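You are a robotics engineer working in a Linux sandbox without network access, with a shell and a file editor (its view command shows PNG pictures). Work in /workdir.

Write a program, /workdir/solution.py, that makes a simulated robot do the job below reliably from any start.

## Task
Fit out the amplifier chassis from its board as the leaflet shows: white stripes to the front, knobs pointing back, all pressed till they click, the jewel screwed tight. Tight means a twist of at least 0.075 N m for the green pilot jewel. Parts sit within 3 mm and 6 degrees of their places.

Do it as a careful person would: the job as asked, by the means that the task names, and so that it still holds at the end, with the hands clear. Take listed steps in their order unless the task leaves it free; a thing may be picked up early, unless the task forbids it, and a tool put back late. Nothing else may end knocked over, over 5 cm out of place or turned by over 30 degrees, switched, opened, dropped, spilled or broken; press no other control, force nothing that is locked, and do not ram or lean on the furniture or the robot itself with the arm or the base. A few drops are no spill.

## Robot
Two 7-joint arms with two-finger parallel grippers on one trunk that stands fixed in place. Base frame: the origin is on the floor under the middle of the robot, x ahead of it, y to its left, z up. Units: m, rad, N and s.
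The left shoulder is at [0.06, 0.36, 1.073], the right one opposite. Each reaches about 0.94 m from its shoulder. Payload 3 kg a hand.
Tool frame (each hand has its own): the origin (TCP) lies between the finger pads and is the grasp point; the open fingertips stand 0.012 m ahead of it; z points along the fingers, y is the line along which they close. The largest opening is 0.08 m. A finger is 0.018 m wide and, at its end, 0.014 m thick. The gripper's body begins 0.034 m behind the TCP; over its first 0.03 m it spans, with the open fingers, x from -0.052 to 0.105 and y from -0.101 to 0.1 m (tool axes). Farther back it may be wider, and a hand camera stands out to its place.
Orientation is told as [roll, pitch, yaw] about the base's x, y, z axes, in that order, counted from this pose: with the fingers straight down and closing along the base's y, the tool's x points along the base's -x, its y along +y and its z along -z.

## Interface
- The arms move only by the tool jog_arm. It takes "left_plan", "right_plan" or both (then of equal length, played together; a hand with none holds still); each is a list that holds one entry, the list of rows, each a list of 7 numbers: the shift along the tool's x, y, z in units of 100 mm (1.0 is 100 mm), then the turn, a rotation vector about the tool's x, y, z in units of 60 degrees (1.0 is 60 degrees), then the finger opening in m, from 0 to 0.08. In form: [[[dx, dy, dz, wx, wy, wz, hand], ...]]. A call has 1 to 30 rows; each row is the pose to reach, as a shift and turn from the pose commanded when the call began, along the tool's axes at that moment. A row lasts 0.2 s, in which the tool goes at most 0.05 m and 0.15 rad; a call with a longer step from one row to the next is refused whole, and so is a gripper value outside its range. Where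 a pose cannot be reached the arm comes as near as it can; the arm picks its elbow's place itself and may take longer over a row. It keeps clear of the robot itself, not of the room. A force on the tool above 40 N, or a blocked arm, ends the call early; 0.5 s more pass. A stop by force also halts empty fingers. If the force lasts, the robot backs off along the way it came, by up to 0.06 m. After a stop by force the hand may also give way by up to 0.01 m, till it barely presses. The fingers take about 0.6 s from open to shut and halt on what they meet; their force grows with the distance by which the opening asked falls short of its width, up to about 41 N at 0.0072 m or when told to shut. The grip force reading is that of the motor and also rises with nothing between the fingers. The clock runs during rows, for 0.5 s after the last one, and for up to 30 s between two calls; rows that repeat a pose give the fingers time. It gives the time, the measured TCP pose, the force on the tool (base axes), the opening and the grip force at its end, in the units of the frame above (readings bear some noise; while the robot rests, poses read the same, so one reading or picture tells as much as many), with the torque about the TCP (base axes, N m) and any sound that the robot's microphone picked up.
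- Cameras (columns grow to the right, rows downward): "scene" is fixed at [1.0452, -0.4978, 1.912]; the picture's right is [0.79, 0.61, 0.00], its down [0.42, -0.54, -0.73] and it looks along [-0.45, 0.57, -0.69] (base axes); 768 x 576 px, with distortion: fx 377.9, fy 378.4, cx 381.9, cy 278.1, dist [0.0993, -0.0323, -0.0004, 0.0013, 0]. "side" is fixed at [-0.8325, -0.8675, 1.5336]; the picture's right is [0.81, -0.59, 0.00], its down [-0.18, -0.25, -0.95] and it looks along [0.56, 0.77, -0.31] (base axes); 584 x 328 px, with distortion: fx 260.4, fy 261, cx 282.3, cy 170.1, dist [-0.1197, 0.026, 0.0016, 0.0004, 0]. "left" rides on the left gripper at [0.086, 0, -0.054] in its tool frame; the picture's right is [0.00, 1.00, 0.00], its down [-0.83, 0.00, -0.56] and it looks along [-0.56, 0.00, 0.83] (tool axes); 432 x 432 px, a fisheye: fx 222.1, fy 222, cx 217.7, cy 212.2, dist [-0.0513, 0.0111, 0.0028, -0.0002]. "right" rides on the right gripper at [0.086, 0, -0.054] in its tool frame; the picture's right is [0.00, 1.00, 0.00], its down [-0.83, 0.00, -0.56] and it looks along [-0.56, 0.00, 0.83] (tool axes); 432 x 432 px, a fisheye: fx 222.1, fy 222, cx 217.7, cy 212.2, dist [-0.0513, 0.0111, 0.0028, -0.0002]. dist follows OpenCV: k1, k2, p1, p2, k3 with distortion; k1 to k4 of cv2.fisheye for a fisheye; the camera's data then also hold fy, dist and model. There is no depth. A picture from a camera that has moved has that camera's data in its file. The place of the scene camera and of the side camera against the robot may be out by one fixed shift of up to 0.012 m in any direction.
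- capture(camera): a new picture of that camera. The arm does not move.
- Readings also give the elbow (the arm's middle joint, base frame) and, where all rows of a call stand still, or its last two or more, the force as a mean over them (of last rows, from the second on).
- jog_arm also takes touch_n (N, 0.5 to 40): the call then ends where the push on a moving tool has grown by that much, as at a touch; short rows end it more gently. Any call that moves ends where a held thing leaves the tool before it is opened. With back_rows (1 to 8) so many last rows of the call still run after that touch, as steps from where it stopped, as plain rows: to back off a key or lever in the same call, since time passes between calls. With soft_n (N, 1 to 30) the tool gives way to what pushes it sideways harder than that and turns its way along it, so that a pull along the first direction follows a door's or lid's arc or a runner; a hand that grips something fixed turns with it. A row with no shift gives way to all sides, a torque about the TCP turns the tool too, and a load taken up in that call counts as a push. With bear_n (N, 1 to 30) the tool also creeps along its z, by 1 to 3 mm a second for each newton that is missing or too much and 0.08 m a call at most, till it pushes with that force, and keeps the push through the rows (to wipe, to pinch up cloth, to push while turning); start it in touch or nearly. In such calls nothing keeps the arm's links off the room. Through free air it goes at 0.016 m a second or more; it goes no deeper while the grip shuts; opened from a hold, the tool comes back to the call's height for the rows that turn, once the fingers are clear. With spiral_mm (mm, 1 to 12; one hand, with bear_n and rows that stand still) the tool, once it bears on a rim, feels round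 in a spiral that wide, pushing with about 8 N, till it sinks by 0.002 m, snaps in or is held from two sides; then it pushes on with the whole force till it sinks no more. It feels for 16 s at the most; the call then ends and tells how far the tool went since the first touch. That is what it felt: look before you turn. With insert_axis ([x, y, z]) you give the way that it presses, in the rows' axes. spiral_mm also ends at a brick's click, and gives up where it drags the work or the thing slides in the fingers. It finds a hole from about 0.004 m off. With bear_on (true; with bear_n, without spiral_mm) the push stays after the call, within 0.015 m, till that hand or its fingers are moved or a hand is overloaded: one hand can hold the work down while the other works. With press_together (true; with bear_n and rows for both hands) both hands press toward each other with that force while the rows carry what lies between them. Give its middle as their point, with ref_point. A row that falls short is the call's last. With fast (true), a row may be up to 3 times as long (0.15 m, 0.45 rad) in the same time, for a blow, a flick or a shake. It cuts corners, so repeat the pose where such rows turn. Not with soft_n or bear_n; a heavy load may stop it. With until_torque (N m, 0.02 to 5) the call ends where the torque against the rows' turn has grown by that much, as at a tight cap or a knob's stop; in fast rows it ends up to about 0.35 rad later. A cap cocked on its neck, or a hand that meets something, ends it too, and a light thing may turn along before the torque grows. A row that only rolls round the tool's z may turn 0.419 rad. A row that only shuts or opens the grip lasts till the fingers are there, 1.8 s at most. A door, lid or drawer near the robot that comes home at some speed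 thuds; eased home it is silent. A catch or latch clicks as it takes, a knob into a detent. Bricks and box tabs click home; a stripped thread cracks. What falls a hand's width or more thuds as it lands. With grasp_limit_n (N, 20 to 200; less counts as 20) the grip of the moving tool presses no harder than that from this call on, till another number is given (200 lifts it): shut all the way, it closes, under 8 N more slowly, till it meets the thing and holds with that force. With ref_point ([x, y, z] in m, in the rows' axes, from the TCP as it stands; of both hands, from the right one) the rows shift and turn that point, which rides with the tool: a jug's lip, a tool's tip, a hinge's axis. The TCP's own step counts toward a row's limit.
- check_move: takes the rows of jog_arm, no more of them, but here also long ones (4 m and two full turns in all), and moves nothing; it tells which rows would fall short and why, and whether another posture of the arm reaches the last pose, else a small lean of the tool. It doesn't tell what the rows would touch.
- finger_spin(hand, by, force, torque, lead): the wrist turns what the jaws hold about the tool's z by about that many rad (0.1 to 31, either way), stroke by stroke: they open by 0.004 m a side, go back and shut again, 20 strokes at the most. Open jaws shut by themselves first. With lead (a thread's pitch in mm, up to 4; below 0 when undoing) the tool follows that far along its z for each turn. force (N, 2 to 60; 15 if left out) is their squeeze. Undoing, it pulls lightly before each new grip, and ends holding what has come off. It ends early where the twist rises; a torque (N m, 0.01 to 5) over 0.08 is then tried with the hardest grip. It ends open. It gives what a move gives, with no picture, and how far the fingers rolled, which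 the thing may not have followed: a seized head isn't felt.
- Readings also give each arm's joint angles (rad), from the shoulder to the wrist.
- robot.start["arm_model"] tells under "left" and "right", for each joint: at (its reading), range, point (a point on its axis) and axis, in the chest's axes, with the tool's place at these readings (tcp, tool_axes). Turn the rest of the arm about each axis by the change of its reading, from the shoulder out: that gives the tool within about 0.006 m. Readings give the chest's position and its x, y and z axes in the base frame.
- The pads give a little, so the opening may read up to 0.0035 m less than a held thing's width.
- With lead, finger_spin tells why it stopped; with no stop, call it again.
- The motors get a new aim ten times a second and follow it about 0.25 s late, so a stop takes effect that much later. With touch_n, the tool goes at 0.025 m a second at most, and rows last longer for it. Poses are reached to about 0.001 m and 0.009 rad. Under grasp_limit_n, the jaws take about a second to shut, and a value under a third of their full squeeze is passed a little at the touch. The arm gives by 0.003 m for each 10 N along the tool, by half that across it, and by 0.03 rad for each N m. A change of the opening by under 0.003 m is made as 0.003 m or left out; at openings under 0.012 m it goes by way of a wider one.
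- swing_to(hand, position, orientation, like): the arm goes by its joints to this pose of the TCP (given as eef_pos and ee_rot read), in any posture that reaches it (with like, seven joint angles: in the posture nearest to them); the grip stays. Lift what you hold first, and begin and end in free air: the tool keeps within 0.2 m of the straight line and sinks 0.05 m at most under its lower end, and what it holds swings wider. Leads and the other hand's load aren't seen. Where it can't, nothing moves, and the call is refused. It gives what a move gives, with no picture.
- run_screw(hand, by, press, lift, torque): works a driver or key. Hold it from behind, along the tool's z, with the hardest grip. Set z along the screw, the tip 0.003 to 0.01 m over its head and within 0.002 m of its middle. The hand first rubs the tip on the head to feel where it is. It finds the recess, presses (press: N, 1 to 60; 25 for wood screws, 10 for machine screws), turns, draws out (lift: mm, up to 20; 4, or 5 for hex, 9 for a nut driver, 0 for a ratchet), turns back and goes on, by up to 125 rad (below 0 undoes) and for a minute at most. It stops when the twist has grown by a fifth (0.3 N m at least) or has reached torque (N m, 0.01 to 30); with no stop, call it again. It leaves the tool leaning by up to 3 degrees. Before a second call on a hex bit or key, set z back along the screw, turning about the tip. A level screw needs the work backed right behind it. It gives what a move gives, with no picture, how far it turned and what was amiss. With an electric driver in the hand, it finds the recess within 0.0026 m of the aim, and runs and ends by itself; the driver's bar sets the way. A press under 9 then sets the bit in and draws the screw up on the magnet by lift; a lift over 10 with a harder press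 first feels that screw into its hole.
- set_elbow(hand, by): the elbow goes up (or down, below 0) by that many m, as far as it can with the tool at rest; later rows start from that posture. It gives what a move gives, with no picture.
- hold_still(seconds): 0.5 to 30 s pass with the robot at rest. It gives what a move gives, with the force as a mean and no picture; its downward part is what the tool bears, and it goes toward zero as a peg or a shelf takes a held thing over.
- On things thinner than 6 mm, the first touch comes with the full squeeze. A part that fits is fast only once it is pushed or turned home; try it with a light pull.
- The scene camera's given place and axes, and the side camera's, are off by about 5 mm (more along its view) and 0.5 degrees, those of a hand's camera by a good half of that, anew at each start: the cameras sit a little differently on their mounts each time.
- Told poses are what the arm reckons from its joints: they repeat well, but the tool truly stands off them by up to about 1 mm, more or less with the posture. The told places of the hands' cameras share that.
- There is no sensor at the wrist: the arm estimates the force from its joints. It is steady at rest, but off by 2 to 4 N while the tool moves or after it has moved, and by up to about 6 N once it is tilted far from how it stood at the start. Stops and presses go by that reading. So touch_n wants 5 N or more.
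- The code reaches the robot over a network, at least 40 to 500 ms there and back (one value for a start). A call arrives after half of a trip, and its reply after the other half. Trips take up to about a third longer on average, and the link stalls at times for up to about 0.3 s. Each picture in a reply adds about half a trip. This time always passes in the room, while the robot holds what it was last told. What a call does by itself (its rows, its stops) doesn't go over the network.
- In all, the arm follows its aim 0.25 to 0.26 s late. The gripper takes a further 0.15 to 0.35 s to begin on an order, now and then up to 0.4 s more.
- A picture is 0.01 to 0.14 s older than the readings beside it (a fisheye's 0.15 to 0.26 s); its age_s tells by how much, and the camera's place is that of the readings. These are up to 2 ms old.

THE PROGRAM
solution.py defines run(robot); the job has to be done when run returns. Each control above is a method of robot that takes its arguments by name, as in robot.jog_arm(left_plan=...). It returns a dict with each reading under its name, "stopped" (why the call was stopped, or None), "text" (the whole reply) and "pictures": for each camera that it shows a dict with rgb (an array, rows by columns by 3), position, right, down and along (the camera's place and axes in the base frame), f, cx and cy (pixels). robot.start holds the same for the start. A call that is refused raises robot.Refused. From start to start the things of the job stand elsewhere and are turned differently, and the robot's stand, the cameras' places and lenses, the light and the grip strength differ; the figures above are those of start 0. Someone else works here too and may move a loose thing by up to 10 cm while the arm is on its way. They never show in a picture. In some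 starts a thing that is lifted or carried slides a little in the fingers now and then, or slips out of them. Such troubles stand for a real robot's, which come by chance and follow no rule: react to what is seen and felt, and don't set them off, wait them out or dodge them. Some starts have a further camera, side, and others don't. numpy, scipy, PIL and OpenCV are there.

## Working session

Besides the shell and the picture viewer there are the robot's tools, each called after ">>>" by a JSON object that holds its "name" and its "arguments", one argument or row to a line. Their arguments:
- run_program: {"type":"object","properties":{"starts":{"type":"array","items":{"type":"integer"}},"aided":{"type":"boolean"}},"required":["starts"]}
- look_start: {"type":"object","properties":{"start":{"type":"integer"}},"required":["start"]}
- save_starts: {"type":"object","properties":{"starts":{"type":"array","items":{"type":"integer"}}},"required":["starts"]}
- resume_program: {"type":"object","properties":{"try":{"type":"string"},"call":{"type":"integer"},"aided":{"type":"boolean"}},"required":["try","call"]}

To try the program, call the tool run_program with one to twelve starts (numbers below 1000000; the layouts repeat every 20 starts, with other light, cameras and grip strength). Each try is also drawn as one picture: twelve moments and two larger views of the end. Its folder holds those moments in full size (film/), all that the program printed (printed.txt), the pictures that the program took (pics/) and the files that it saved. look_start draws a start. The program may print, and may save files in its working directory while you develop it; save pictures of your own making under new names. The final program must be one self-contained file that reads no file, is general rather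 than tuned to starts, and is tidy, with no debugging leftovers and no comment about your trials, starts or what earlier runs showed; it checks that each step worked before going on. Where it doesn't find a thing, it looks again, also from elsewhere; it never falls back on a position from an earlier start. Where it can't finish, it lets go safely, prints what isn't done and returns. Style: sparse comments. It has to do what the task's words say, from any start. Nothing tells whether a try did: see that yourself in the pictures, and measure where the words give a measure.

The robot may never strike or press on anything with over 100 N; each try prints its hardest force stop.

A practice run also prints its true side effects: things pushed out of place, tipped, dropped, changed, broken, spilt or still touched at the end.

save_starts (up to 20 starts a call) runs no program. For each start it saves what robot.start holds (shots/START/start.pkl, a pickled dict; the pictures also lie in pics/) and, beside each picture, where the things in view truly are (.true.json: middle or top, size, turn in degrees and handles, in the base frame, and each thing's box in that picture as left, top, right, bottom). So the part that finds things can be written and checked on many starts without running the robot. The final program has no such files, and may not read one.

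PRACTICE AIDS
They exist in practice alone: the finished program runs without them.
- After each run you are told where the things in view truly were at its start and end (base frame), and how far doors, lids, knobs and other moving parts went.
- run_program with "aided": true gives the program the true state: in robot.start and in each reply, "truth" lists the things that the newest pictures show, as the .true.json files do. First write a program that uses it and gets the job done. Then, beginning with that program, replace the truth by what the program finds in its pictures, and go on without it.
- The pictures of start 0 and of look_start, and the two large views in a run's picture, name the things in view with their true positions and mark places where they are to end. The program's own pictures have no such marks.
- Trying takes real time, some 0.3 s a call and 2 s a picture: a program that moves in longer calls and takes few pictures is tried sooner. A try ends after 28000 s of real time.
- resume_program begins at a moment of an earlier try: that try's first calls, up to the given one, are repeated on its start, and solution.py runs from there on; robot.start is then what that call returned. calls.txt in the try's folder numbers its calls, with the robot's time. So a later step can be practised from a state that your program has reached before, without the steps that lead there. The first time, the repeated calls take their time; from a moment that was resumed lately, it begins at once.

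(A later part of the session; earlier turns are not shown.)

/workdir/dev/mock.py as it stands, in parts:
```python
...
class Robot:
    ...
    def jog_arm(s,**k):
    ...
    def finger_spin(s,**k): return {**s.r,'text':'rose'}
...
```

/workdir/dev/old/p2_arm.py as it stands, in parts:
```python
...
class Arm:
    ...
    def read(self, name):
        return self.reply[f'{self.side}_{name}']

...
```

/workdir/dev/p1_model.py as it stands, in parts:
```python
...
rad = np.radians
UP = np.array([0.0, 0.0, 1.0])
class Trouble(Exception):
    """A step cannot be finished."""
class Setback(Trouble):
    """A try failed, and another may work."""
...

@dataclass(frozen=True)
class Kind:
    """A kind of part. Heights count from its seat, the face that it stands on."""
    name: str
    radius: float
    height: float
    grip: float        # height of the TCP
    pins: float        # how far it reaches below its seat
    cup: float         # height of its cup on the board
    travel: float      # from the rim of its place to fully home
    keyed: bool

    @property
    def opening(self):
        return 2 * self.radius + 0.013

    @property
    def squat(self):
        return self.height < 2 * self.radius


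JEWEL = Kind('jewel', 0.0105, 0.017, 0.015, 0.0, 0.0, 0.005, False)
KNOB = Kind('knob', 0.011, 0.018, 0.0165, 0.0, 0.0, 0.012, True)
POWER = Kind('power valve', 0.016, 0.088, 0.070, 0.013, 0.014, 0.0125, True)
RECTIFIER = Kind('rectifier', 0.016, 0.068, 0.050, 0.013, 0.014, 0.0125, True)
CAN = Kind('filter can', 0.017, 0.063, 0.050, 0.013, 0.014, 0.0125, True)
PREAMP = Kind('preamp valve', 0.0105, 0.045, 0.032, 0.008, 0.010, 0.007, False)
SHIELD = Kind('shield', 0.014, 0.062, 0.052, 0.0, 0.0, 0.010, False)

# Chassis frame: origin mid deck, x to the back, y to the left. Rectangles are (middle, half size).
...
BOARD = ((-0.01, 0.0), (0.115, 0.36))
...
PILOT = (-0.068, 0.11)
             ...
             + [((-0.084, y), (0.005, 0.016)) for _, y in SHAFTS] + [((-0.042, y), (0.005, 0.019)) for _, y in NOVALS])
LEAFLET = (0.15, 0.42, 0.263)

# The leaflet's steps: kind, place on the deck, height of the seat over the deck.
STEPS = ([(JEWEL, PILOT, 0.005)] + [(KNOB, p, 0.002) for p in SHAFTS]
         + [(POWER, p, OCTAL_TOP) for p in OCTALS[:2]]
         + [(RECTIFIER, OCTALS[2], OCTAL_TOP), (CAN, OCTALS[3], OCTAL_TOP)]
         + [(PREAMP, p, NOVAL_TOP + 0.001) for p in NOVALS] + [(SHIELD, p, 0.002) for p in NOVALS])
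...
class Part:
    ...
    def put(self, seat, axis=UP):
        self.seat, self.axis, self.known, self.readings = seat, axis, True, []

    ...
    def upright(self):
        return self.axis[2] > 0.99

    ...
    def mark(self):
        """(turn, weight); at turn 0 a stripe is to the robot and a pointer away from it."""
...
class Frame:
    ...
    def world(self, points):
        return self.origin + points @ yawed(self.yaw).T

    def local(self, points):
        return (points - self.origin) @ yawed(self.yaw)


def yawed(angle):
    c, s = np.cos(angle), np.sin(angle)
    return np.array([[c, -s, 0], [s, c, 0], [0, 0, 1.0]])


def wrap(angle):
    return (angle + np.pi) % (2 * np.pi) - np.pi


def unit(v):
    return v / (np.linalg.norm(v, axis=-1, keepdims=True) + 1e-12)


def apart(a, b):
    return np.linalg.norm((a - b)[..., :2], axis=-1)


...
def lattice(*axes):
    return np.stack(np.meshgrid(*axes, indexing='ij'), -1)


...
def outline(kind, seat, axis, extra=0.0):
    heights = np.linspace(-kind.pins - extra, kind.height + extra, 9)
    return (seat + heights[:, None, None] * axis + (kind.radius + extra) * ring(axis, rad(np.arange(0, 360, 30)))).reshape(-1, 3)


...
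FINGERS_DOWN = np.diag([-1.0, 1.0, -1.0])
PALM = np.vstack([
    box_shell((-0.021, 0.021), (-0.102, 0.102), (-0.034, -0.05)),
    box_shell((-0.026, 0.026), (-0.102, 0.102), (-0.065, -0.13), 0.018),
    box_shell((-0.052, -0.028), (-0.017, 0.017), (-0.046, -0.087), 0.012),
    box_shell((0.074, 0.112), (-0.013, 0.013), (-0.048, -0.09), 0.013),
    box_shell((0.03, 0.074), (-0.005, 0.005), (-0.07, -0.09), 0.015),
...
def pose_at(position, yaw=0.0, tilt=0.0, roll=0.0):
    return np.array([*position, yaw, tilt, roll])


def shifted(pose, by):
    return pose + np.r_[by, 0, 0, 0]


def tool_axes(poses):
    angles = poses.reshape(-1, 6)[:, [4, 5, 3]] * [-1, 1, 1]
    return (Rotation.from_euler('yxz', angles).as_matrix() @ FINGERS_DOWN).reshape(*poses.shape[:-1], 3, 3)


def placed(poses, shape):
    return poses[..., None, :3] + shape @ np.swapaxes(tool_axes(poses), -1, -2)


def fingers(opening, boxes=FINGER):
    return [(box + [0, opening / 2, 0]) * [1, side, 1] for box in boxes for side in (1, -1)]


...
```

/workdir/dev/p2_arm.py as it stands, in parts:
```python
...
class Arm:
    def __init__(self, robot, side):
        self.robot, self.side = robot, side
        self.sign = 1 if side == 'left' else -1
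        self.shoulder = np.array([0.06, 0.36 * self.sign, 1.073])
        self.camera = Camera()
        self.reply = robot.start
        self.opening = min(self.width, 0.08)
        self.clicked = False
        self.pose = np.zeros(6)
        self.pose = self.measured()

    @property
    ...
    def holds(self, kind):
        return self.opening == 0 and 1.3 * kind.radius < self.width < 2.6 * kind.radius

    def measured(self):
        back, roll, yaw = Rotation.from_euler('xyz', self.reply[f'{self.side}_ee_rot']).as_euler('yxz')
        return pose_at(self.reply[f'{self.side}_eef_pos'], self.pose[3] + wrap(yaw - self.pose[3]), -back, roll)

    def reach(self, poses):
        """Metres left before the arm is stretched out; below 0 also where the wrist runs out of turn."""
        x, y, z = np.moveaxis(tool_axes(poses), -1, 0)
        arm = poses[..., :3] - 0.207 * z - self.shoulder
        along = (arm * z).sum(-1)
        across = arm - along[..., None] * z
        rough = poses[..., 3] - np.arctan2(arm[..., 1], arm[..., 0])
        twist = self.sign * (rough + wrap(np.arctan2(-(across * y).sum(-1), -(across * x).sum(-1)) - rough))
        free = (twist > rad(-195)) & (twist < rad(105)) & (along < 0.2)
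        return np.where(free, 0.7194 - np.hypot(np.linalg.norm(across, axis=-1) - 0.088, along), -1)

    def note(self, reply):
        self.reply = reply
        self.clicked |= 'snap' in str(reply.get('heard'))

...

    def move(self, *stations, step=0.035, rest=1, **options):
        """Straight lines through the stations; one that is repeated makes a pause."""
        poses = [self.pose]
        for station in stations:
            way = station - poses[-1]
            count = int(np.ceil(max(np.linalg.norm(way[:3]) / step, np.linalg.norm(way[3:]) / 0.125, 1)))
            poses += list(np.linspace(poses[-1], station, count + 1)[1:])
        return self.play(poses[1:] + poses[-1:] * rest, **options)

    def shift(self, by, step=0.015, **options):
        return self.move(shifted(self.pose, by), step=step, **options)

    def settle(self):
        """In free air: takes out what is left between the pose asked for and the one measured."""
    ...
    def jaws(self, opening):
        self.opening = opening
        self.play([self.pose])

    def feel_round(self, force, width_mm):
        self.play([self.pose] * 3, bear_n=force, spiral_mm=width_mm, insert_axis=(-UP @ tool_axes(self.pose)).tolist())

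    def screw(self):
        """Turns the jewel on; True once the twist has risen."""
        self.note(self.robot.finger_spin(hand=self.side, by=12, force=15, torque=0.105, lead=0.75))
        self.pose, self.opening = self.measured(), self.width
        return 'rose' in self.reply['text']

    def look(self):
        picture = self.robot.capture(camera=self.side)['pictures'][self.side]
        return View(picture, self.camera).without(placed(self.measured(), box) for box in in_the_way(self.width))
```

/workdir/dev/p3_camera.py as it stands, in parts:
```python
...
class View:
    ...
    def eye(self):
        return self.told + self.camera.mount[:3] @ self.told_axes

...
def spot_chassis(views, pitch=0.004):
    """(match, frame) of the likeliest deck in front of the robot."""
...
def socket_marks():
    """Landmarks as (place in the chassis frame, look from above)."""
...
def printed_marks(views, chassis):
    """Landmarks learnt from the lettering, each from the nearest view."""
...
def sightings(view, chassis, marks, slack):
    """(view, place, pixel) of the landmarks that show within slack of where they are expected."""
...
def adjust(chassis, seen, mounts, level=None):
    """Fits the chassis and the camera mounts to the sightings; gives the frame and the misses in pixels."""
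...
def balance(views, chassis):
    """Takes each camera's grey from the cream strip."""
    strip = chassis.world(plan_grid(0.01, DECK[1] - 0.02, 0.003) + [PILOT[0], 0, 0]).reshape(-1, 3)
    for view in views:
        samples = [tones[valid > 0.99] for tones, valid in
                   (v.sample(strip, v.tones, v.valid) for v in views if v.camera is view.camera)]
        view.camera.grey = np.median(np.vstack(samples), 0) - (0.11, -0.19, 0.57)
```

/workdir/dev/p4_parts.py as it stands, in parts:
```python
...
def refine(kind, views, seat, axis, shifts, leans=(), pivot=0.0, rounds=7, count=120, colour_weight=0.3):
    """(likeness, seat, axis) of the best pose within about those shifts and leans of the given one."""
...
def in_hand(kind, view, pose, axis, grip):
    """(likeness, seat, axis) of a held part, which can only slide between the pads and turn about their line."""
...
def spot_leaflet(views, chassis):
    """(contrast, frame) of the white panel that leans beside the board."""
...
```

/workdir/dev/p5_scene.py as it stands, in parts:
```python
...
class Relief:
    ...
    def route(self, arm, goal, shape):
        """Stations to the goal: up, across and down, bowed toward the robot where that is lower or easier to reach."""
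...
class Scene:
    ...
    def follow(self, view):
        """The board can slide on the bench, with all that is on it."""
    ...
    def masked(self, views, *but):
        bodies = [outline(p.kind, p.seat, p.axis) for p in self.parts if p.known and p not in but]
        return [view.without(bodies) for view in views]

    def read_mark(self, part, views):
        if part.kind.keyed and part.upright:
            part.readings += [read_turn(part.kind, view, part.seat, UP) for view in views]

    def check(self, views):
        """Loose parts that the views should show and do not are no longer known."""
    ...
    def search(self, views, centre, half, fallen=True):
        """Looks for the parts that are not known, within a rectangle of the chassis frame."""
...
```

View /tmp/m.png

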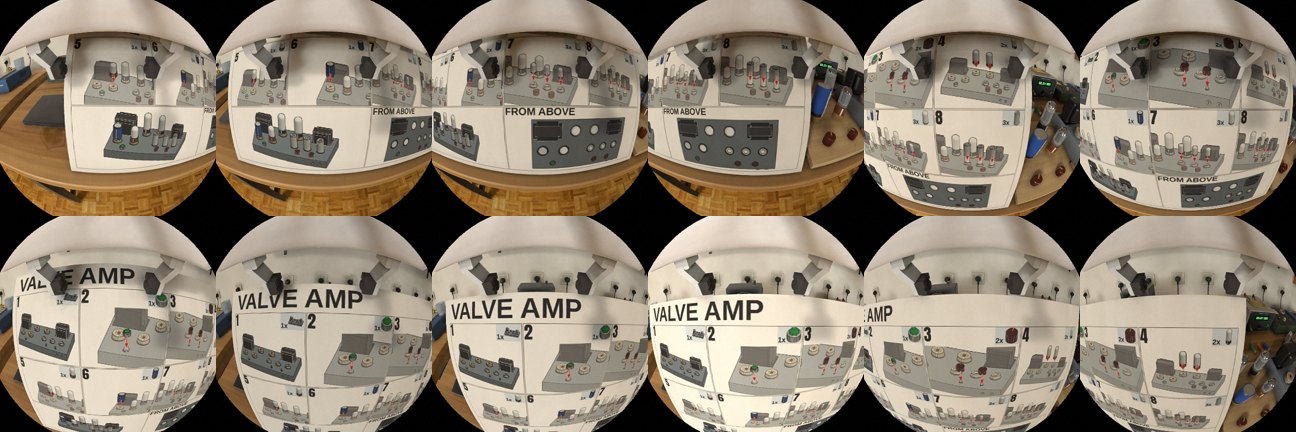

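```bash
cd /workdir/dev; python3 - <<'EOF'
s=open('p1_model.py').read()
s=s.replace("JEWEL = Kind('jewel', 0.0105, 0.017, 0.015, 0.0, 0.0, 0.005, False)","JEWEL = Kind('jewel', 0.0105, 0.017, 0.015, 0.0, 0.0, 0.004, False)")
s=s.replace("[(JEWEL, PILOT, 0.005)]","[(JEWEL, PILOT, 0.006)]")
s=s.replace("LEAFLET = (0.15, 0.42, 0.263)\n","LEAFLET = (0.15, 0.42, 0.263)\nTHREAD_PITCH, THREAD_TURNS = 0.001, 3\n")
s=s.replace('''def tool_axes(poses):
    angles = poses.reshape(-1, 6)[:, [4, 5, 3]] * [-1, 1, 1]
    return (Rotation.from_euler('yxz', angles).as_matrix() @ FINGERS_DOWN).reshape(*poses.shape[:-1], 3, 3)
''','''def tool_axes(poses):
    angles = poses.reshape(-1, 6)[:, [4, 5, 3]] * [-1, 1, 1]
    return (Rotation.from_euler('yxz', angles).as_matrix() @ FINGERS_DOWN).reshape(*poses.shape[:-1], 3, 3)


def backed(poses, by):
    """The poses drawn back along the fingers."""
    return np.concatenate([poses[..., :3] - by * tool_axes(poses)[..., 2], poses[..., 3:]], -1)
''')
s+='''

@dataclass
class Load:
    """A part in a hand, with its seat and axis in the tool's frame."""
    part: Part
    seat: np.ndarray
    axis: np.ndarray

    @classmethod
    def held_at(cls, pose, part, seat, axis):
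        return cls(part, (seat - pose[:3]) @ tool_axes(pose), axis @ tool_axes(pose))

    @property
    def grip(self):
        return -self.seat @ self.axis

    @property
    def tilt(self):
        """The hand's tilt that has the part upright."""
        return np.arctan2(-self.axis[0], -self.axis[2])

    def at(self, pose):
        return pose[:3] + tool_axes(pose) @ self.seat, tool_axes(pose) @ self.axis

    def pose_for(self, seat, yaw):
        pose = pose_at(seat, yaw, self.tilt)
        return shifted(pose, -tool_axes(pose) @ self.seat)
'''
open('p1_model.py','w').write(s)

s=open('p2_arm.py').read()
s=s.replace('''        self.clicked = False
        self.pose = np.zeros(6)
''','''        self.clicked = False
        self.load = None
        self.pose = np.zeros(6)
''')
a=s.index("    def note(self, reply):"); b=s.index("    def move(self")
s=s[:a]+'''    def shape(self):
        held = [outline(self.load.part.kind, self.load.seat, self.load.axis)] if self.load else []
        return np.vstack([PALM, *fingers(max(self.opening, self.width)), *held])

    def note(self, reply):
        self.reply = reply
        self.clicked |= 'snap' in str(reply.get('heard'))
        if self.load and not self.holds(self.load.part.kind):
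            self.pose = self.measured()
            part, self.load, (seat, _) = self.load.part, None, self.load.at(self.pose)
            part.seat = seat
            raise Setback(f'the {part.kind.name} slipped out of the fingers')

    def play(self, poses, **options):
        """Runs through the poses, one a row; False if that ended early."""
        for first in range(0, len(poses), 30):
            batch, axes = np.array(poses[first:first + 30]), tool_axes(self.pose)
            turns = Rotation.from_matrix(axes.T @ tool_axes(batch)).as_rotvec() / rad(60)
            rows = np.c_[(batch[:, :3] - self.pose[:3]) @ axes * 10, turns, np.full(len(batch), self.opening)]
            self.note(self.robot.jog_arm(**{f'{self.side}_plan': [rows.tolist()]}, **options))
            stop = self.reply['stopped']
            if stop and "on the row's line" in stop:
                way = unit(batch[-1, :3] - self.pose[:3])
                self.pose = shifted(self.pose, way * ((self.measured() - self.pose)[:3] @ way))
                return False
            if stop or 'bear_n' in options or 'out of reach' in self.reply['text']:
                self.pose = self.measured()
                return False
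            self.pose = batch[-1]
        return True

'''+s[b:]
a=s.index("    def measured(self):"); b=s.index("    def reach(self")
s=s[:a]+'''    def measured(self):
        back, roll, yaw = Rotation.from_euler('xyz', self.reply[f'{self.side}_ee_rot']).as_euler('yxz')
        middle = rad(-45) * self.sign
        return pose_at(self.reply[f'{self.side}_eef_pos'], middle + wrap(yaw - middle), -back, roll)

'''+s[b:]
s=s.replace('''        self.pose = np.zeros(6)
        self.pose = self.measured()
''','''        self.pose = self.measured()
''')
a=s.index("    def screw(self):"); b=s.index("    def look(self")
s=s[:a]+'''    def spin(self, angle, force, torque):
        """Turns what stands between the fingers on its thread; True if the twist rose to that torque."""
        self.note(self.robot.finger_spin(hand=self.side, by=angle, force=force, torque=torque, lead=THREAD_PITCH * 1000))
        self.pose = self.measured()
        return 'rose' in self.reply['text']

'''+s[b:]
open('p2_arm.py','w').write(s)
EOF
cat > p6_job.py <<'EOF'


# ---------------------------------------------------------------- choosing grips

NOTCH = rad(5)
YAWS, TILTS = np.arange(-36, 36) * NOTCH, np.arange(-2, 7) * NOTCH
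SUMS = (np.arange(72)[:, None] + np.arange(72)) % 72
EASY = 0.005


@dataclass
class Leg:
    """One carry of an upright part, to a rest or, where that is None, to its place."""
    arm: Arm
    tilt: float
    take: float
    put: float
    turn: float
    rest: np.ndarray = None


def ease(arms, relief, kind, seat, skew=0.0):
    """How well a hand fits round an upright part at that seat, by arm, tilt and yaw; 0 where it does not."""
    poses = lattice(*(seat + kind.grip * UP)[:, None], TILTS, YAWS + skew, [0.0])[0, 0, 0, :, :, 0][..., [0, 1, 2, 4, 3, 5]]
    reached = np.array([np.minimum(arm.reach(poses), arm.reach(shifted(poses, 0.07 * UP))) > 0.008 for arm in arms])
    wanted, room = reached.any(0) & (np.abs(YAWS) < rad(121)), np.zeros(poses.shape[:2])
    room[wanted] = relief.room(poses[wanted], kind.opening)
    return reached * (room > 0) * (room + 0.004 - 0.0008 * np.abs(YAWS) - 0.003 * np.abs(TILTS)[:, None])


def grips(here, there):
    """Ease of a carry by arm, tilt, the notches that it turns the part, and the yaw of the grip."""
    return np.minimum(here[:, :, None], there[:, :, SUMS])


def next_leg(arms, scene, part, goal, turn, direct):
    """The first of up to three carries that bring the part, now at that turn, to its place the right way round."""
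    kind, relief = part.kind, scene.relief(part)
    notches = round((turn - scene.chassis.yaw) / NOTCH) % 72
    skew = wrap(turn - notches * NOTCH)
    start, end = ease(arms, relief, kind, part.seat, skew), ease(arms, relief, kind, goal, scene.chassis.yaw)
    if kind is JEWEL:
        end[:, TILTS != 0] = 0
    arrived = (np.arange(72) == 0) | (not kind.keyed)

    def onward(here, there, worth):
        return np.minimum(grips(here, there).max((0, 1, 3)), worth[SUMS]).max(1)

    def best(options):
        worth, rest, there, later = max(((onward(start, there, later)[notches], rest, there, later)
                                         for rest, there, later in options), key=lambda option: option[0])
        table = (grips(start, there) + 0.01 * (start[:, :, None] + there[:, :, SUMS])) * (later[SUMS[notches]] > worth - 1e-6)[:, None]
        side, tilt, swing, yaw = np.unravel_index(table.argmax(), table.shape)
        return worth, Leg(arms[side], TILTS[tilt], YAWS[yaw] + skew, YAWS[SUMS[swing, yaw]] + scene.chassis.yaw,
                          SUMS[notches, swing] * NOTCH + scene.chassis.yaw, rest)

    worth, leg = best([(None, end, arrived * 1.0)]) if direct else (0, None)
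    if worth < EASY and len(rests := scene.rests(part)):
        tables = [ease(arms, relief, kind, rest, scene.chassis.yaw) for rest in rests]
        after = [onward(table, end, arrived * 1.0) for table in tables]
        longer = [np.max([onward(table, *then) for then in zip(tables, after)], 0) for table in tables]
        for later in (after, longer):
            relay = best(zip(rests, tables, later))
            if worth < EASY and relay[0] > worth + 0.001:
                worth, leg = relay
    return leg if worth > 0 else None


def side_grips(arms, scene, part):
    """(arm, pose) of the easiest grip on a part that lies or leans; None if there is no room for one."""
    kind, relief, found = part.kind, scene.relief(part), []
    level = unit(np.cross(UP, part.axis))
    heights = np.arange(0.022, kind.height - 0.011, 0.004)
    for arm, sign, roll, slack in product(arms, (1, -1), rad([0, -10, 10, -20, 20]), rad([0, -12, 12])):
        across = sign * (np.cos(roll) * level + np.sin(roll) * np.cross(part.axis, level))
        yaw = arm.nearest(np.arctan2(-across[0], across[1]) + slack)
        slope = np.arcsin(part.axis @ yawed(yaw)[:, 0])
        height, lean, back = lattice(heights, rad(np.arange(-24, 25, 8)), [0, 0.003, 0.006]).reshape(-1, 3).T
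        poses = np.c_[part.seat + np.outer(height, part.axis), 0 * lean + yaw, slope + lean, 0 * lean + np.arcsin(across[2])]
        poses = backed(poses, back[:, None])
        wanted = (np.minimum(arm.reach(poses), arm.reach(shifted(poses, 0.08 * UP))) > 0.008) & (back < 0.017 - 0.7 * kind.radius)
        room = np.zeros(len(poses))
        room[wanted] = np.minimum(*(relief.room(backed(poses[wanted], by), kind.opening) for by in (0, 0.025)))
        worth = (room > 0) * (np.minimum(room, 0.009) + 0.012 - 0.4 * back - 0.08 * np.abs(height - kind.height / 2)
                              - 0.003 * np.abs(lean) - 0.004 * abs(roll) - 0.01 * abs(slack) - 0.0005 * abs(yaw))
        found.append((worth.max(), arm, poses[worth.argmax()]))
    worth, *grip = max(found, key=lambda f: f[0])
    return grip if worth > 0 else None


# ---------------------------------------------------------------- the job

class Job:
    def __init__(self, robot):
        self.arms = [Arm(robot, 'left'), Arm(robot, 'right')]
        self.scene = None

    def other(self, arm):
        return self.arms[arm is self.arms[0]]

    # ---- getting about

    def go(self, arm, goal):
        if not arm.move(*self.scene.relief().route(arm, goal, arm.shape())):
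            raise Setback(f'the {arm.side} arm was stopped on its way')
        arm.settle()

    def park(self, arm):
        rest = pose_at((0.55, 0.3 * arm.sign, self.scene.chassis.origin[2] + 0.18))
        if np.linalg.norm(arm.pose - rest) > 0.01:
            self.go(arm, rest)

    def travel(self, arm, goal):
        self.park(self.other(arm))
        self.go(arm, goal)

    def look_round(self, point, arm=None, yaws=(60, 0, -60)):
        """Views of a point of the chassis frame from several sides."""
        point = self.scene.chassis.at(point, 0.1)
        arm = arm or min(self.arms, key=lambda a: apart(a.shoulder, point))
        arm.opening = 0.08
        offsets = np.insert(lattice(np.arange(-0.12, 0.03, 0.02), np.arange(-0.12, 0.13, 0.02), [0.0], rad([0, 10, 20]), [0.0]).reshape(-1, 5), 3, 0, 1)
        relief, views = self.scene.relief(), []
        for yaw in sorted(rad(yaws), reverse=arm.pose[3] > 0):
            poses = pose_at(point, self.scene.chassis.yaw + yaw) + offsets
            rise = relief.rise(poses, arm.shape())
            poses[:, 2] += rise
            cost = np.linalg.norm(offsets[:, :2], axis=1) + 2 * rise + 0.06 * offsets[:, 4] + (arm.reach(poses) < 0.012)
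            self.travel(arm, poses[cost.argmin()])
            views.append(arm.look())
        return views

    # ---- finding things

    def find_chassis(self):
        for x in (0.62, 0.7, 0.52):
            for arm in self.arms:
                arm.move(pose_at((x, 0.2 * arm.sign, 1.18)), rest=2)
            views = [arm.look() for arm in self.arms]
            match, chassis = spot_chassis(views)
            if match > 0.5:
                self.scene = Scene(chassis)
                self.place_leaflet(views)
                return
        raise Trouble('the chassis was not found')

    def place_leaflet(self, views):
        contrast, leaflet = spot_leaflet(views, self.scene.chassis)
        if contrast > 0.35:
            self.scene.leaflet = leaflet

    def calibrate(self, views, level=None):
        for slack in (0.02, 0.006, 0.003)[level is not None:]:
            seen = [s for view in views for s in sightings(view, self.scene.chassis, socket_marks(), slack)]
            if len(seen) < 2 * len(views):
                raise Setback('too few sockets showed')
            self.scene.chassis, misses = adjust(self.scene.chassis, seen, [arm.camera.mount for arm in self.arms], level)
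        if np.median(misses) > 1:
            raise Setback('the sockets did not fit the chassis')

    def feel_deck(self, arm):
        arm.opening = 0.0
        self.travel(arm, pose_at(self.scene.chassis.at((PILOT[0], -0.01), 0.03), self.scene.chassis.yaw))
        if arm.shift(-0.032 * UP, step=0.003, rest=0, touch_n=6):
            raise Setback('the deck was not felt')
        level = arm.measured()[2] - 0.012
        arm.shift(0.03 * UP)
        return level

    def survey(self):
        self.find_chassis()
        views = [v for arm in self.arms[::-1] for v in self.look_round((0, 0.09 * arm.sign), arm)]
        self.calibrate(views)
        self.calibrate(views, self.feel_deck(self.arms[0]))
        scene = self.scene
        balance(views, scene.chassis)
        scene.marks = socket_marks() + printed_marks(views, scene.chassis)
        self.place_leaflet(views)
        for sign in (1, -1):
            scene.search(self.look_round((0, 0.27 * sign)), (BOARD[0][0], 0.275 * sign), (BOARD[1][0], 0.085), fallen=False)
        scene.cups = [scene.chassis.local(part.seat) for part in scene.parts if part.known and part.kind.cup]

    def seek(self):
        """Looks for all that is missing: first where it was last seen, then all over the board."""
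        scene = self.scene
        last = [scene.chassis.local(part.seat)[:2] for part in scene.missing() if part.seat is not None]
        for centre in last + [(x, y) for x in (0.03, -0.09) for y in (0.28, 0.1, -0.1, -0.28)]:
            if scene.missing():
                views = self.look_round(centre)
                scene.check(views)
                scene.search(views, centre, (0.12, 0.12))

    # ---- handling

    def take(self, arm, part, pose, lead):
        """Goes in along lead, grips the part and lifts it a little."""
        kind = part.kind
        arm.move(shifted(pose, -lead))
        part.known = False
        if not arm.move(pose, step=0.005, touch_n=7) and np.linalg.norm((arm.measured() - pose)[:3]) > 0.003:
            arm.move(shifted(pose, -lead))
            raise Setback(f'the hand met something on its way to the {kind.name}')
        arm.jaws(0.0)
        if not arm.holds(kind):
            arm.jaws(kind.opening)
            arm.move(shifted(pose, -lead))
            raise Setback(f'the grip missed the {kind.name}')
        arm.load, arm.source = Load.held_at(pose, part, part.seat, part.axis), pose
        arm.shift((kind.pins + 0.012) * UP, step=0.006)

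    def pick(self, part, leg):
        """Takes an upright part after a close look at it; gives the yaw at which to put it."""
        arm, kind, scene = leg.arm, part.kind, self.scene
        arm.opening = kind.opening
        self.travel(arm, pose_at(part.seat + (kind.height + 0.035) * UP, leg.take, leg.tilt))
        view = arm.look()
        scene.follow(view)
        scene.check([view])
        score, seat, _ = refine(kind, scene.masked([view], part), part.seat, UP, 0.0015 * np.eye(3)[:2], colour_weight=1)
        part.known &= score > GONE and apart(seat, part.seat) < 0.005
        if not part.known or self.scene.missing(near=part.seat):
            raise Setback(f'things round the {kind.name} have moved')
        part.seat = (part.seat + seat) / 2
        scene.read_mark(part, [view])
        turn, weight = part.mark()
        self.take(arm, part, pose_at(part.seat + kind.grip * UP, leg.take, leg.tilt), -(kind.height - kind.grip + 0.016) * UP)
        return leg.put + (wrap(leg.turn - turn - leg.put + leg.take) if weight > LEGIBLE else 0)

    def bring(self, arm, seat, yaw, headroom):
        """Holds the part upright over a seat of the chassis frame, by a look at both; gives the pose that has it there."""
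        scene, load = self.scene, arm.load
        self.travel(arm, load.pose_for(scene.chassis.world(seat) + headroom * UP, yaw))
        view, pose = arm.look(), arm.measured()
        scene.follow(view)
        score, *seen = in_hand(load.part.kind, view, pose, load.at(pose)[1], load.grip)
        if score > 0.35:
            load.correct(Load.held_at(pose, load.part, *seen))
        home = load.pose_for(scene.chassis.world(seat), yaw)
        arm.move(shifted(home, max(headroom, arm.pose[2] - home[2]) * UP), step=0.01)
        arm.settle()
        return home

    def release(self, arm, kind):
        arm.load = None
        arm.jaws(kind.opening)
        arm.shift((kind.height - kind.grip + 0.03) * UP)
        arm.settle()

    def set_down(self, arm, seat, yaw, mark=(0.0, 0.0)):
        part = arm.load.part
        seat = self.scene.chassis.local(seat)
        home = self.bring(arm, seat, yaw, part.kind.pins + 0.01)
        if arm.move(shifted(home, -0.005 * UP), step=0.004, rest=0, touch_n=6):
            arm.shift(-0.008 * UP, step=0.004, rest=0, touch_n=6)
        if part.kind.cup and arm.measured()[2] > home[2] + 0.004:
            arm.feel_round(8, 4)
        part.put(self.scene.chassis.world(seat) + (arm.measured() - home)[:3] * [1, 1, 0])
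        part.readings = [mark]
        self.release(arm, part.kind)

    def put_back(self, arm):
        load = arm.load
        seat, axis = load.at(arm.source)
        self.travel(arm, shifted(arm.source, (load.part.kind.pins + 0.015) * UP))
        arm.move(shifted(arm.source, -0.003 * UP), step=0.004, rest=0, touch_n=6)
        if load.part.kind.cup and axis[2] > 0.95 and arm.measured()[2] > arm.source[2] + 0.004:
            arm.feel_round(8, 4)
        load.part.seat = seat
        self.release(arm, load.part.kind)

    def press_in(self, arm, seat, yaw):
        kind = arm.load.part.kind
        home = self.bring(arm, seat, yaw, kind.travel + 0.006 + (0.045 if kind is SHIELD else 0))

        def gap():
            return arm.measured()[2] - home[2]

        arm.clicked = False
        arm.move(shifted(home, -0.003 * UP), step=0.004, rest=0, touch_n=6)
        first = gap()
        if kind.travel - 0.003 < first < kind.travel + 0.004:
            arm.shift(-0.02 * UP, step=0.0015, rest=0, touch_n=14)
        if not arm.clicked and gap() > kind.travel - 0.0035 and (gap() > first - 0.0015 or gap() > kind.travel - 0.001):
            arm.feel_round(30 if first < kind.travel + 0.004 else 8, 4)
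        if not arm.clicked and gap() > kind.travel - 0.001:
            raise Setback(f'the {kind.name} did not enter its place')
        for force in (30, 40):
            if not arm.clicked:
                arm.shift(-0.04 * UP, step=0.0015, rest=0, touch_n=force)
        self.release(arm, kind)
        if not arm.clicked:
            self.press_on_top(arm, kind, self.scene.chassis.world(seat), yaw)

    def press_on_top(self, arm, kind, seat, yaw):
        arm.jaws(0.0)
        top = pose_at(seat + (kind.height + 0.012) * UP, yaw, arm.pose[4] / 2)
        arm.move(shifted(top, (kind.travel + 0.008) * UP))
        arm.move(shifted(top, -0.035 * UP), step=0.002, rest=0, touch_n=40)
        home = arm.measured()[2] < top[2] + 0.002
        arm.shift(0.03 * UP)
        if not (arm.clicked or home):
            raise Trouble(f'the {kind.name} does not click home')

    def screw_on(self, arm, seat, yaw):
        home = self.bring(arm, seat, yaw, JEWEL.travel + 0.006)
        arm.move(shifted(home, -0.003 * UP), step=0.004, rest=0, touch_n=6)
        if arm.measured()[2] > home[2] + 0.001:
            arm.feel_round(8, 3)
        if arm.measured()[2] > home[2] + 0.003:
            raise Setback('the jewel did not go onto its thread')
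        start, arm.load = arm.measured()[:3], None
        start[:2] = (start[:2] + self.scene.chassis.world(seat)[:2]) / 2
        arm.jaws(JEWEL.opening)

        def stroke(turns, angle, force, torque):
            # The hand's body clears the transformer only within this sweep.
            arm.move(pose_at(start - min(turns, THREAD_TURNS) * THREAD_PITCH * UP, self.scene.chassis.yaw + rad(52)))
            return arm.spin(angle, force, torque)

        strokes = next((k for k in range(4 * THREAD_TURNS + 6) if stroke(k / 4, np.pi / 2, 15, 0.1) and k >= 4 * THREAD_TURNS - 4), None)
        tight = [stroke(THREAD_TURNS, 0.5, 25, torque) for torque in (0.13, 0.13, 0.09)]
        self.release(arm, JEWEL)
        if strokes is None or not tight[-1]:
            raise Trouble('the jewel does not come tight')

    def hand_over(self, giver, taker, height, yaw, tilt):
        """The taker grips the part at that height over its seat, and the giver draws back."""
        part = giver.load.part
        seat, axis = giver.load.at(giver.pose)
        pose = pose_at(seat + height * axis, yaw, tilt)
        aside = np.array([0, taker.sign, 0])
        taker.opening = part.kind.opening + 0.012
        if not (taker.move(shifted(pose, 0.18 * aside + 0.06 * UP), backed(pose, 0.07), rest=2) and taker.move(pose, step=0.005, touch_n=8)):
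            taker.move(backed(pose, 0.07), shifted(pose, 0.18 * aside + 0.06 * UP))
            raise Setback('the hands could not meet')
        taker.settle()
        taker.jaws(0.0)
        if taker.holds(part.kind):
            taker.load, giver.load = Load.held_at(pose, part, seat, axis), None
        free = taker if giver.load else giver
        free.jaws(part.kind.opening + 0.012)
        free.move(backed(free.pose, 0.07), shifted(backed(free.pose, 0.07), [0, 0.1 * free.sign, 0.02]))
        if giver.load:
            raise Setback('the second hand missed the part')

    def stand_up(self, part):
        """Takes a fallen part by its side; the other hand holds its foot while the first one takes its top."""
        scene, kind = self.scene, part.kind
        grip = side_grips(self.arms, scene, part)
        if grip is None:
            raise Trouble(f'there is no room to take the fallen {kind.name}')
        arm, pose = grip
        other, rests, inward = self.other(arm), scene.rests(part), -arm.sign * np.pi / 2
        tables = np.array([ease([arm], scene.relief(part), kind, rest)[0] for rest in rests])
        rest, tilt, yaw = np.unravel_index(tables.argmax(), tables.shape)
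        arm.opening = kind.opening
        self.travel(arm, backed(pose, 0.05))
        self.take(arm, part, pose, 0.035 * tool_axes(pose)[:, 2])
        meeting = np.array([0.6, 0, scene.chassis.origin[2] + 0.2])
        self.travel(arm, arm.load.pose_for(meeting, inward * np.sign(arm.load.tilt)))
        self.hand_over(arm, other, min(0.008, arm.load.grip - 0.021), -inward, np.pi / 2)
        self.hand_over(other, arm, kind.grip, inward, TILTS[tilt])
        self.set_down(arm, rests[rest], YAWS[yaw])

    def legible(self, part):
        """Looks at the part's mark until its turn is known."""
        if part.kind.keyed and part.mark()[1] < CLEAR:
            views = self.look_round(self.scene.chassis.local(part.seat) + [-0.02, 0, 0], yaws=(45, 0, -45))
            self.scene.check(views)
            self.scene.read_mark(part, views)
        return not part.kind.keyed or part.mark()[1] > LEGIBLE

    def advance(self, kind, seat):
        """Moves a part of that kind one step on; gives it once it is in its place."""
        scene = self.scene
        if scene.missing():
            self.seek()
        parts = sorted((part for part in scene.parts if part.kind is kind and part.known and not part.fitted),
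                       key=lambda part: (part.upright, not part.turned, apart(part.seat, scene.chassis.origin)))
        if not parts:
            raise Trouble(f'no {kind.name} was found')
        part = parts[0]
        if not part.upright:
            self.stand_up(part)
            return None
        legible = self.legible(part)
        leg = next_leg(self.arms, scene, part, scene.chassis.world(seat), part.mark()[0] if legible else np.pi, legible)
        if leg is None:
            raise Trouble(f'there is no room to take the {kind.name}')
        yaw = self.pick(part, leg)
        if leg.rest is not None:
            self.set_down(leg.arm, leg.rest, yaw, (leg.turn, min(part.mark()[1], CLEAR) / 2))
            return None
        (self.screw_on if kind is JEWEL else self.press_in)(leg.arm, seat, yaw)
        part.put(scene.chassis.world(seat) - (kind is JEWEL) * THREAD_TURNS * THREAD_PITCH * UP)
        part.fitted = True
        self.confirm(leg.arm, part)
        return part

    def confirm(self, arm, part):
        def shows(views):
            score, seat, _ = refine(part.kind, views, part.seat, UP, 0.001 * np.eye(3)[:2], rounds=4, count=60, colour_weight=1)
            return score > GONE and apart(seat, part.seat) < 0.004

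        if not (shows([arm.look()]) or shows(self.look_round(self.scene.chassis.local(part.seat)))):
            raise Trouble(f'the {part.kind.name} does not show in its place')

    def let_go(self):
        for arm in self.arms:
            if arm.load:
                arm.shift(0.02 * UP, step=0.005)
                self.put_back(arm)

    def persist(self, action, *arguments):
        """Repeats the action until it gives something."""
        for _ in range(12):
            try:
                self.let_go()
                if action(*arguments):
                    return
            except Setback as setback:
                print(f'{setback}; trying again')
        raise Trouble('too many tries failed')

    def run(self):
        left = list(STEPS)
        try:
            self.persist(lambda: self.survey() or True)
            while left:
                kind, place, height = left[0]
                self.persist(self.advance, kind, np.array([*place, height]))
                print(f'fitted the {kind.name}')
                left.pop(0)
        except Trouble as trouble:
            print(f'{trouble}; not done:', ', '.join(kind.name for kind, _, _ in left))
        if self.scene:
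            self.persist(lambda: [self.park(arm) for arm in self.arms])


LEGIBLE, CLEAR = 0.06, 0.2


def run(robot):
    Job(robot).run()
EOF
python3 - <<'EOF'
s=open('/workdir/dev/p1_model.py').read()
s=s.replace('''    def pose_for(self, seat, yaw):''','''    def correct(self, seen):
        """Follows a picture as far as it shows more than its own scatter."""
        grip, axis = self.grip, self.axis
        if abs(seen.tilt - self.tilt) > rad(3):
            axis = unit(seen.axis * [1, 0, 1])
        sideways = np.cross([0, 1, 0], axis)
        was, now = self.seat @ np.cross([0, 1, 0], self.axis), (seen.seat + (seen.grip * (seen.axis - axis)) / 2) @ sideways
        offset = now if abs(now - was) > 0.0025 else (now + was) / 2
        self.seat, self.axis = offset * sideways - (seen.grip if abs(seen.grip - grip) > 0.0025 else grip) * axis, axis

    def pose_for(self, seat, yaw):''')
open('/workdir/dev/p1_model.py','w').write(s)
EOF
cat /tmp/a6.py
```

```text
import sys; sys.path.insert(0,'/workdir/dev')
from h import *
from collections import defaultdict
res=defaultdict(list); K={k.name:k for k in NAMES}; ims=[]
for d in RUNS:
    ch,cams,sv=calib(d)
    for f in sorted(glob.glob(d+'/v0*.pkl')):
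        r=pickle.load(open(f,'rb'))
        if r['tag'] not in('lifted','over'): continue
        v=ld(f,cams); k=K[r['kind']]
        if r[v.side+'_width']<k.waist: continue
        ts=[t for t in r['truth'] if t['name']==NAMES[k] and np.linalg.norm(np.array(t['centre'])-v.p)<0.05]
        if not ts: continue
        t=min(ts,key=lambda t:np.linalg.norm((np.array(t['centre'])-v.p)[:2]))
        fw=unit(np.cross(v.R[:,1],UP))
        sc,s,a=refine(k,[v],v.p-UP*k.grip,UP,[0.0012*fw,0.002*UP,0.0005*v.R[:,1]],[0.02*fw],pivot=k.grip)
        mid=s+a*(k.height-k.pins)/2
        e=(mid-t['centre'])*1000; e0=(v.p-UP*k.grip+UP*(k.height-k.pins)/2-t['centre'])*1000
        res[k.name,r['tag']].append([e@fw,e@v.R[:,1],e[2],np.degrees(a@fw),sc,e0@fw,e0@v.R[:,1],e0[2],t['tilt']])
        if t['tilt']>2 or abs(e0[2])>3: print(f[-22:],k.name,np.array(res[k.name,r['tag']][-1]))
        if d==RUNS[4] and r['tag']=='over': ims.append(overlay(k,v,s,a))
for key in sorted(res):
    a=np.array(res[key]); print(key,len(a),'med',np.median(a,0)[:8],'sd',a.std(0)[:5],'min',a[:,4].min().round(2))
tile(ims,5)
```

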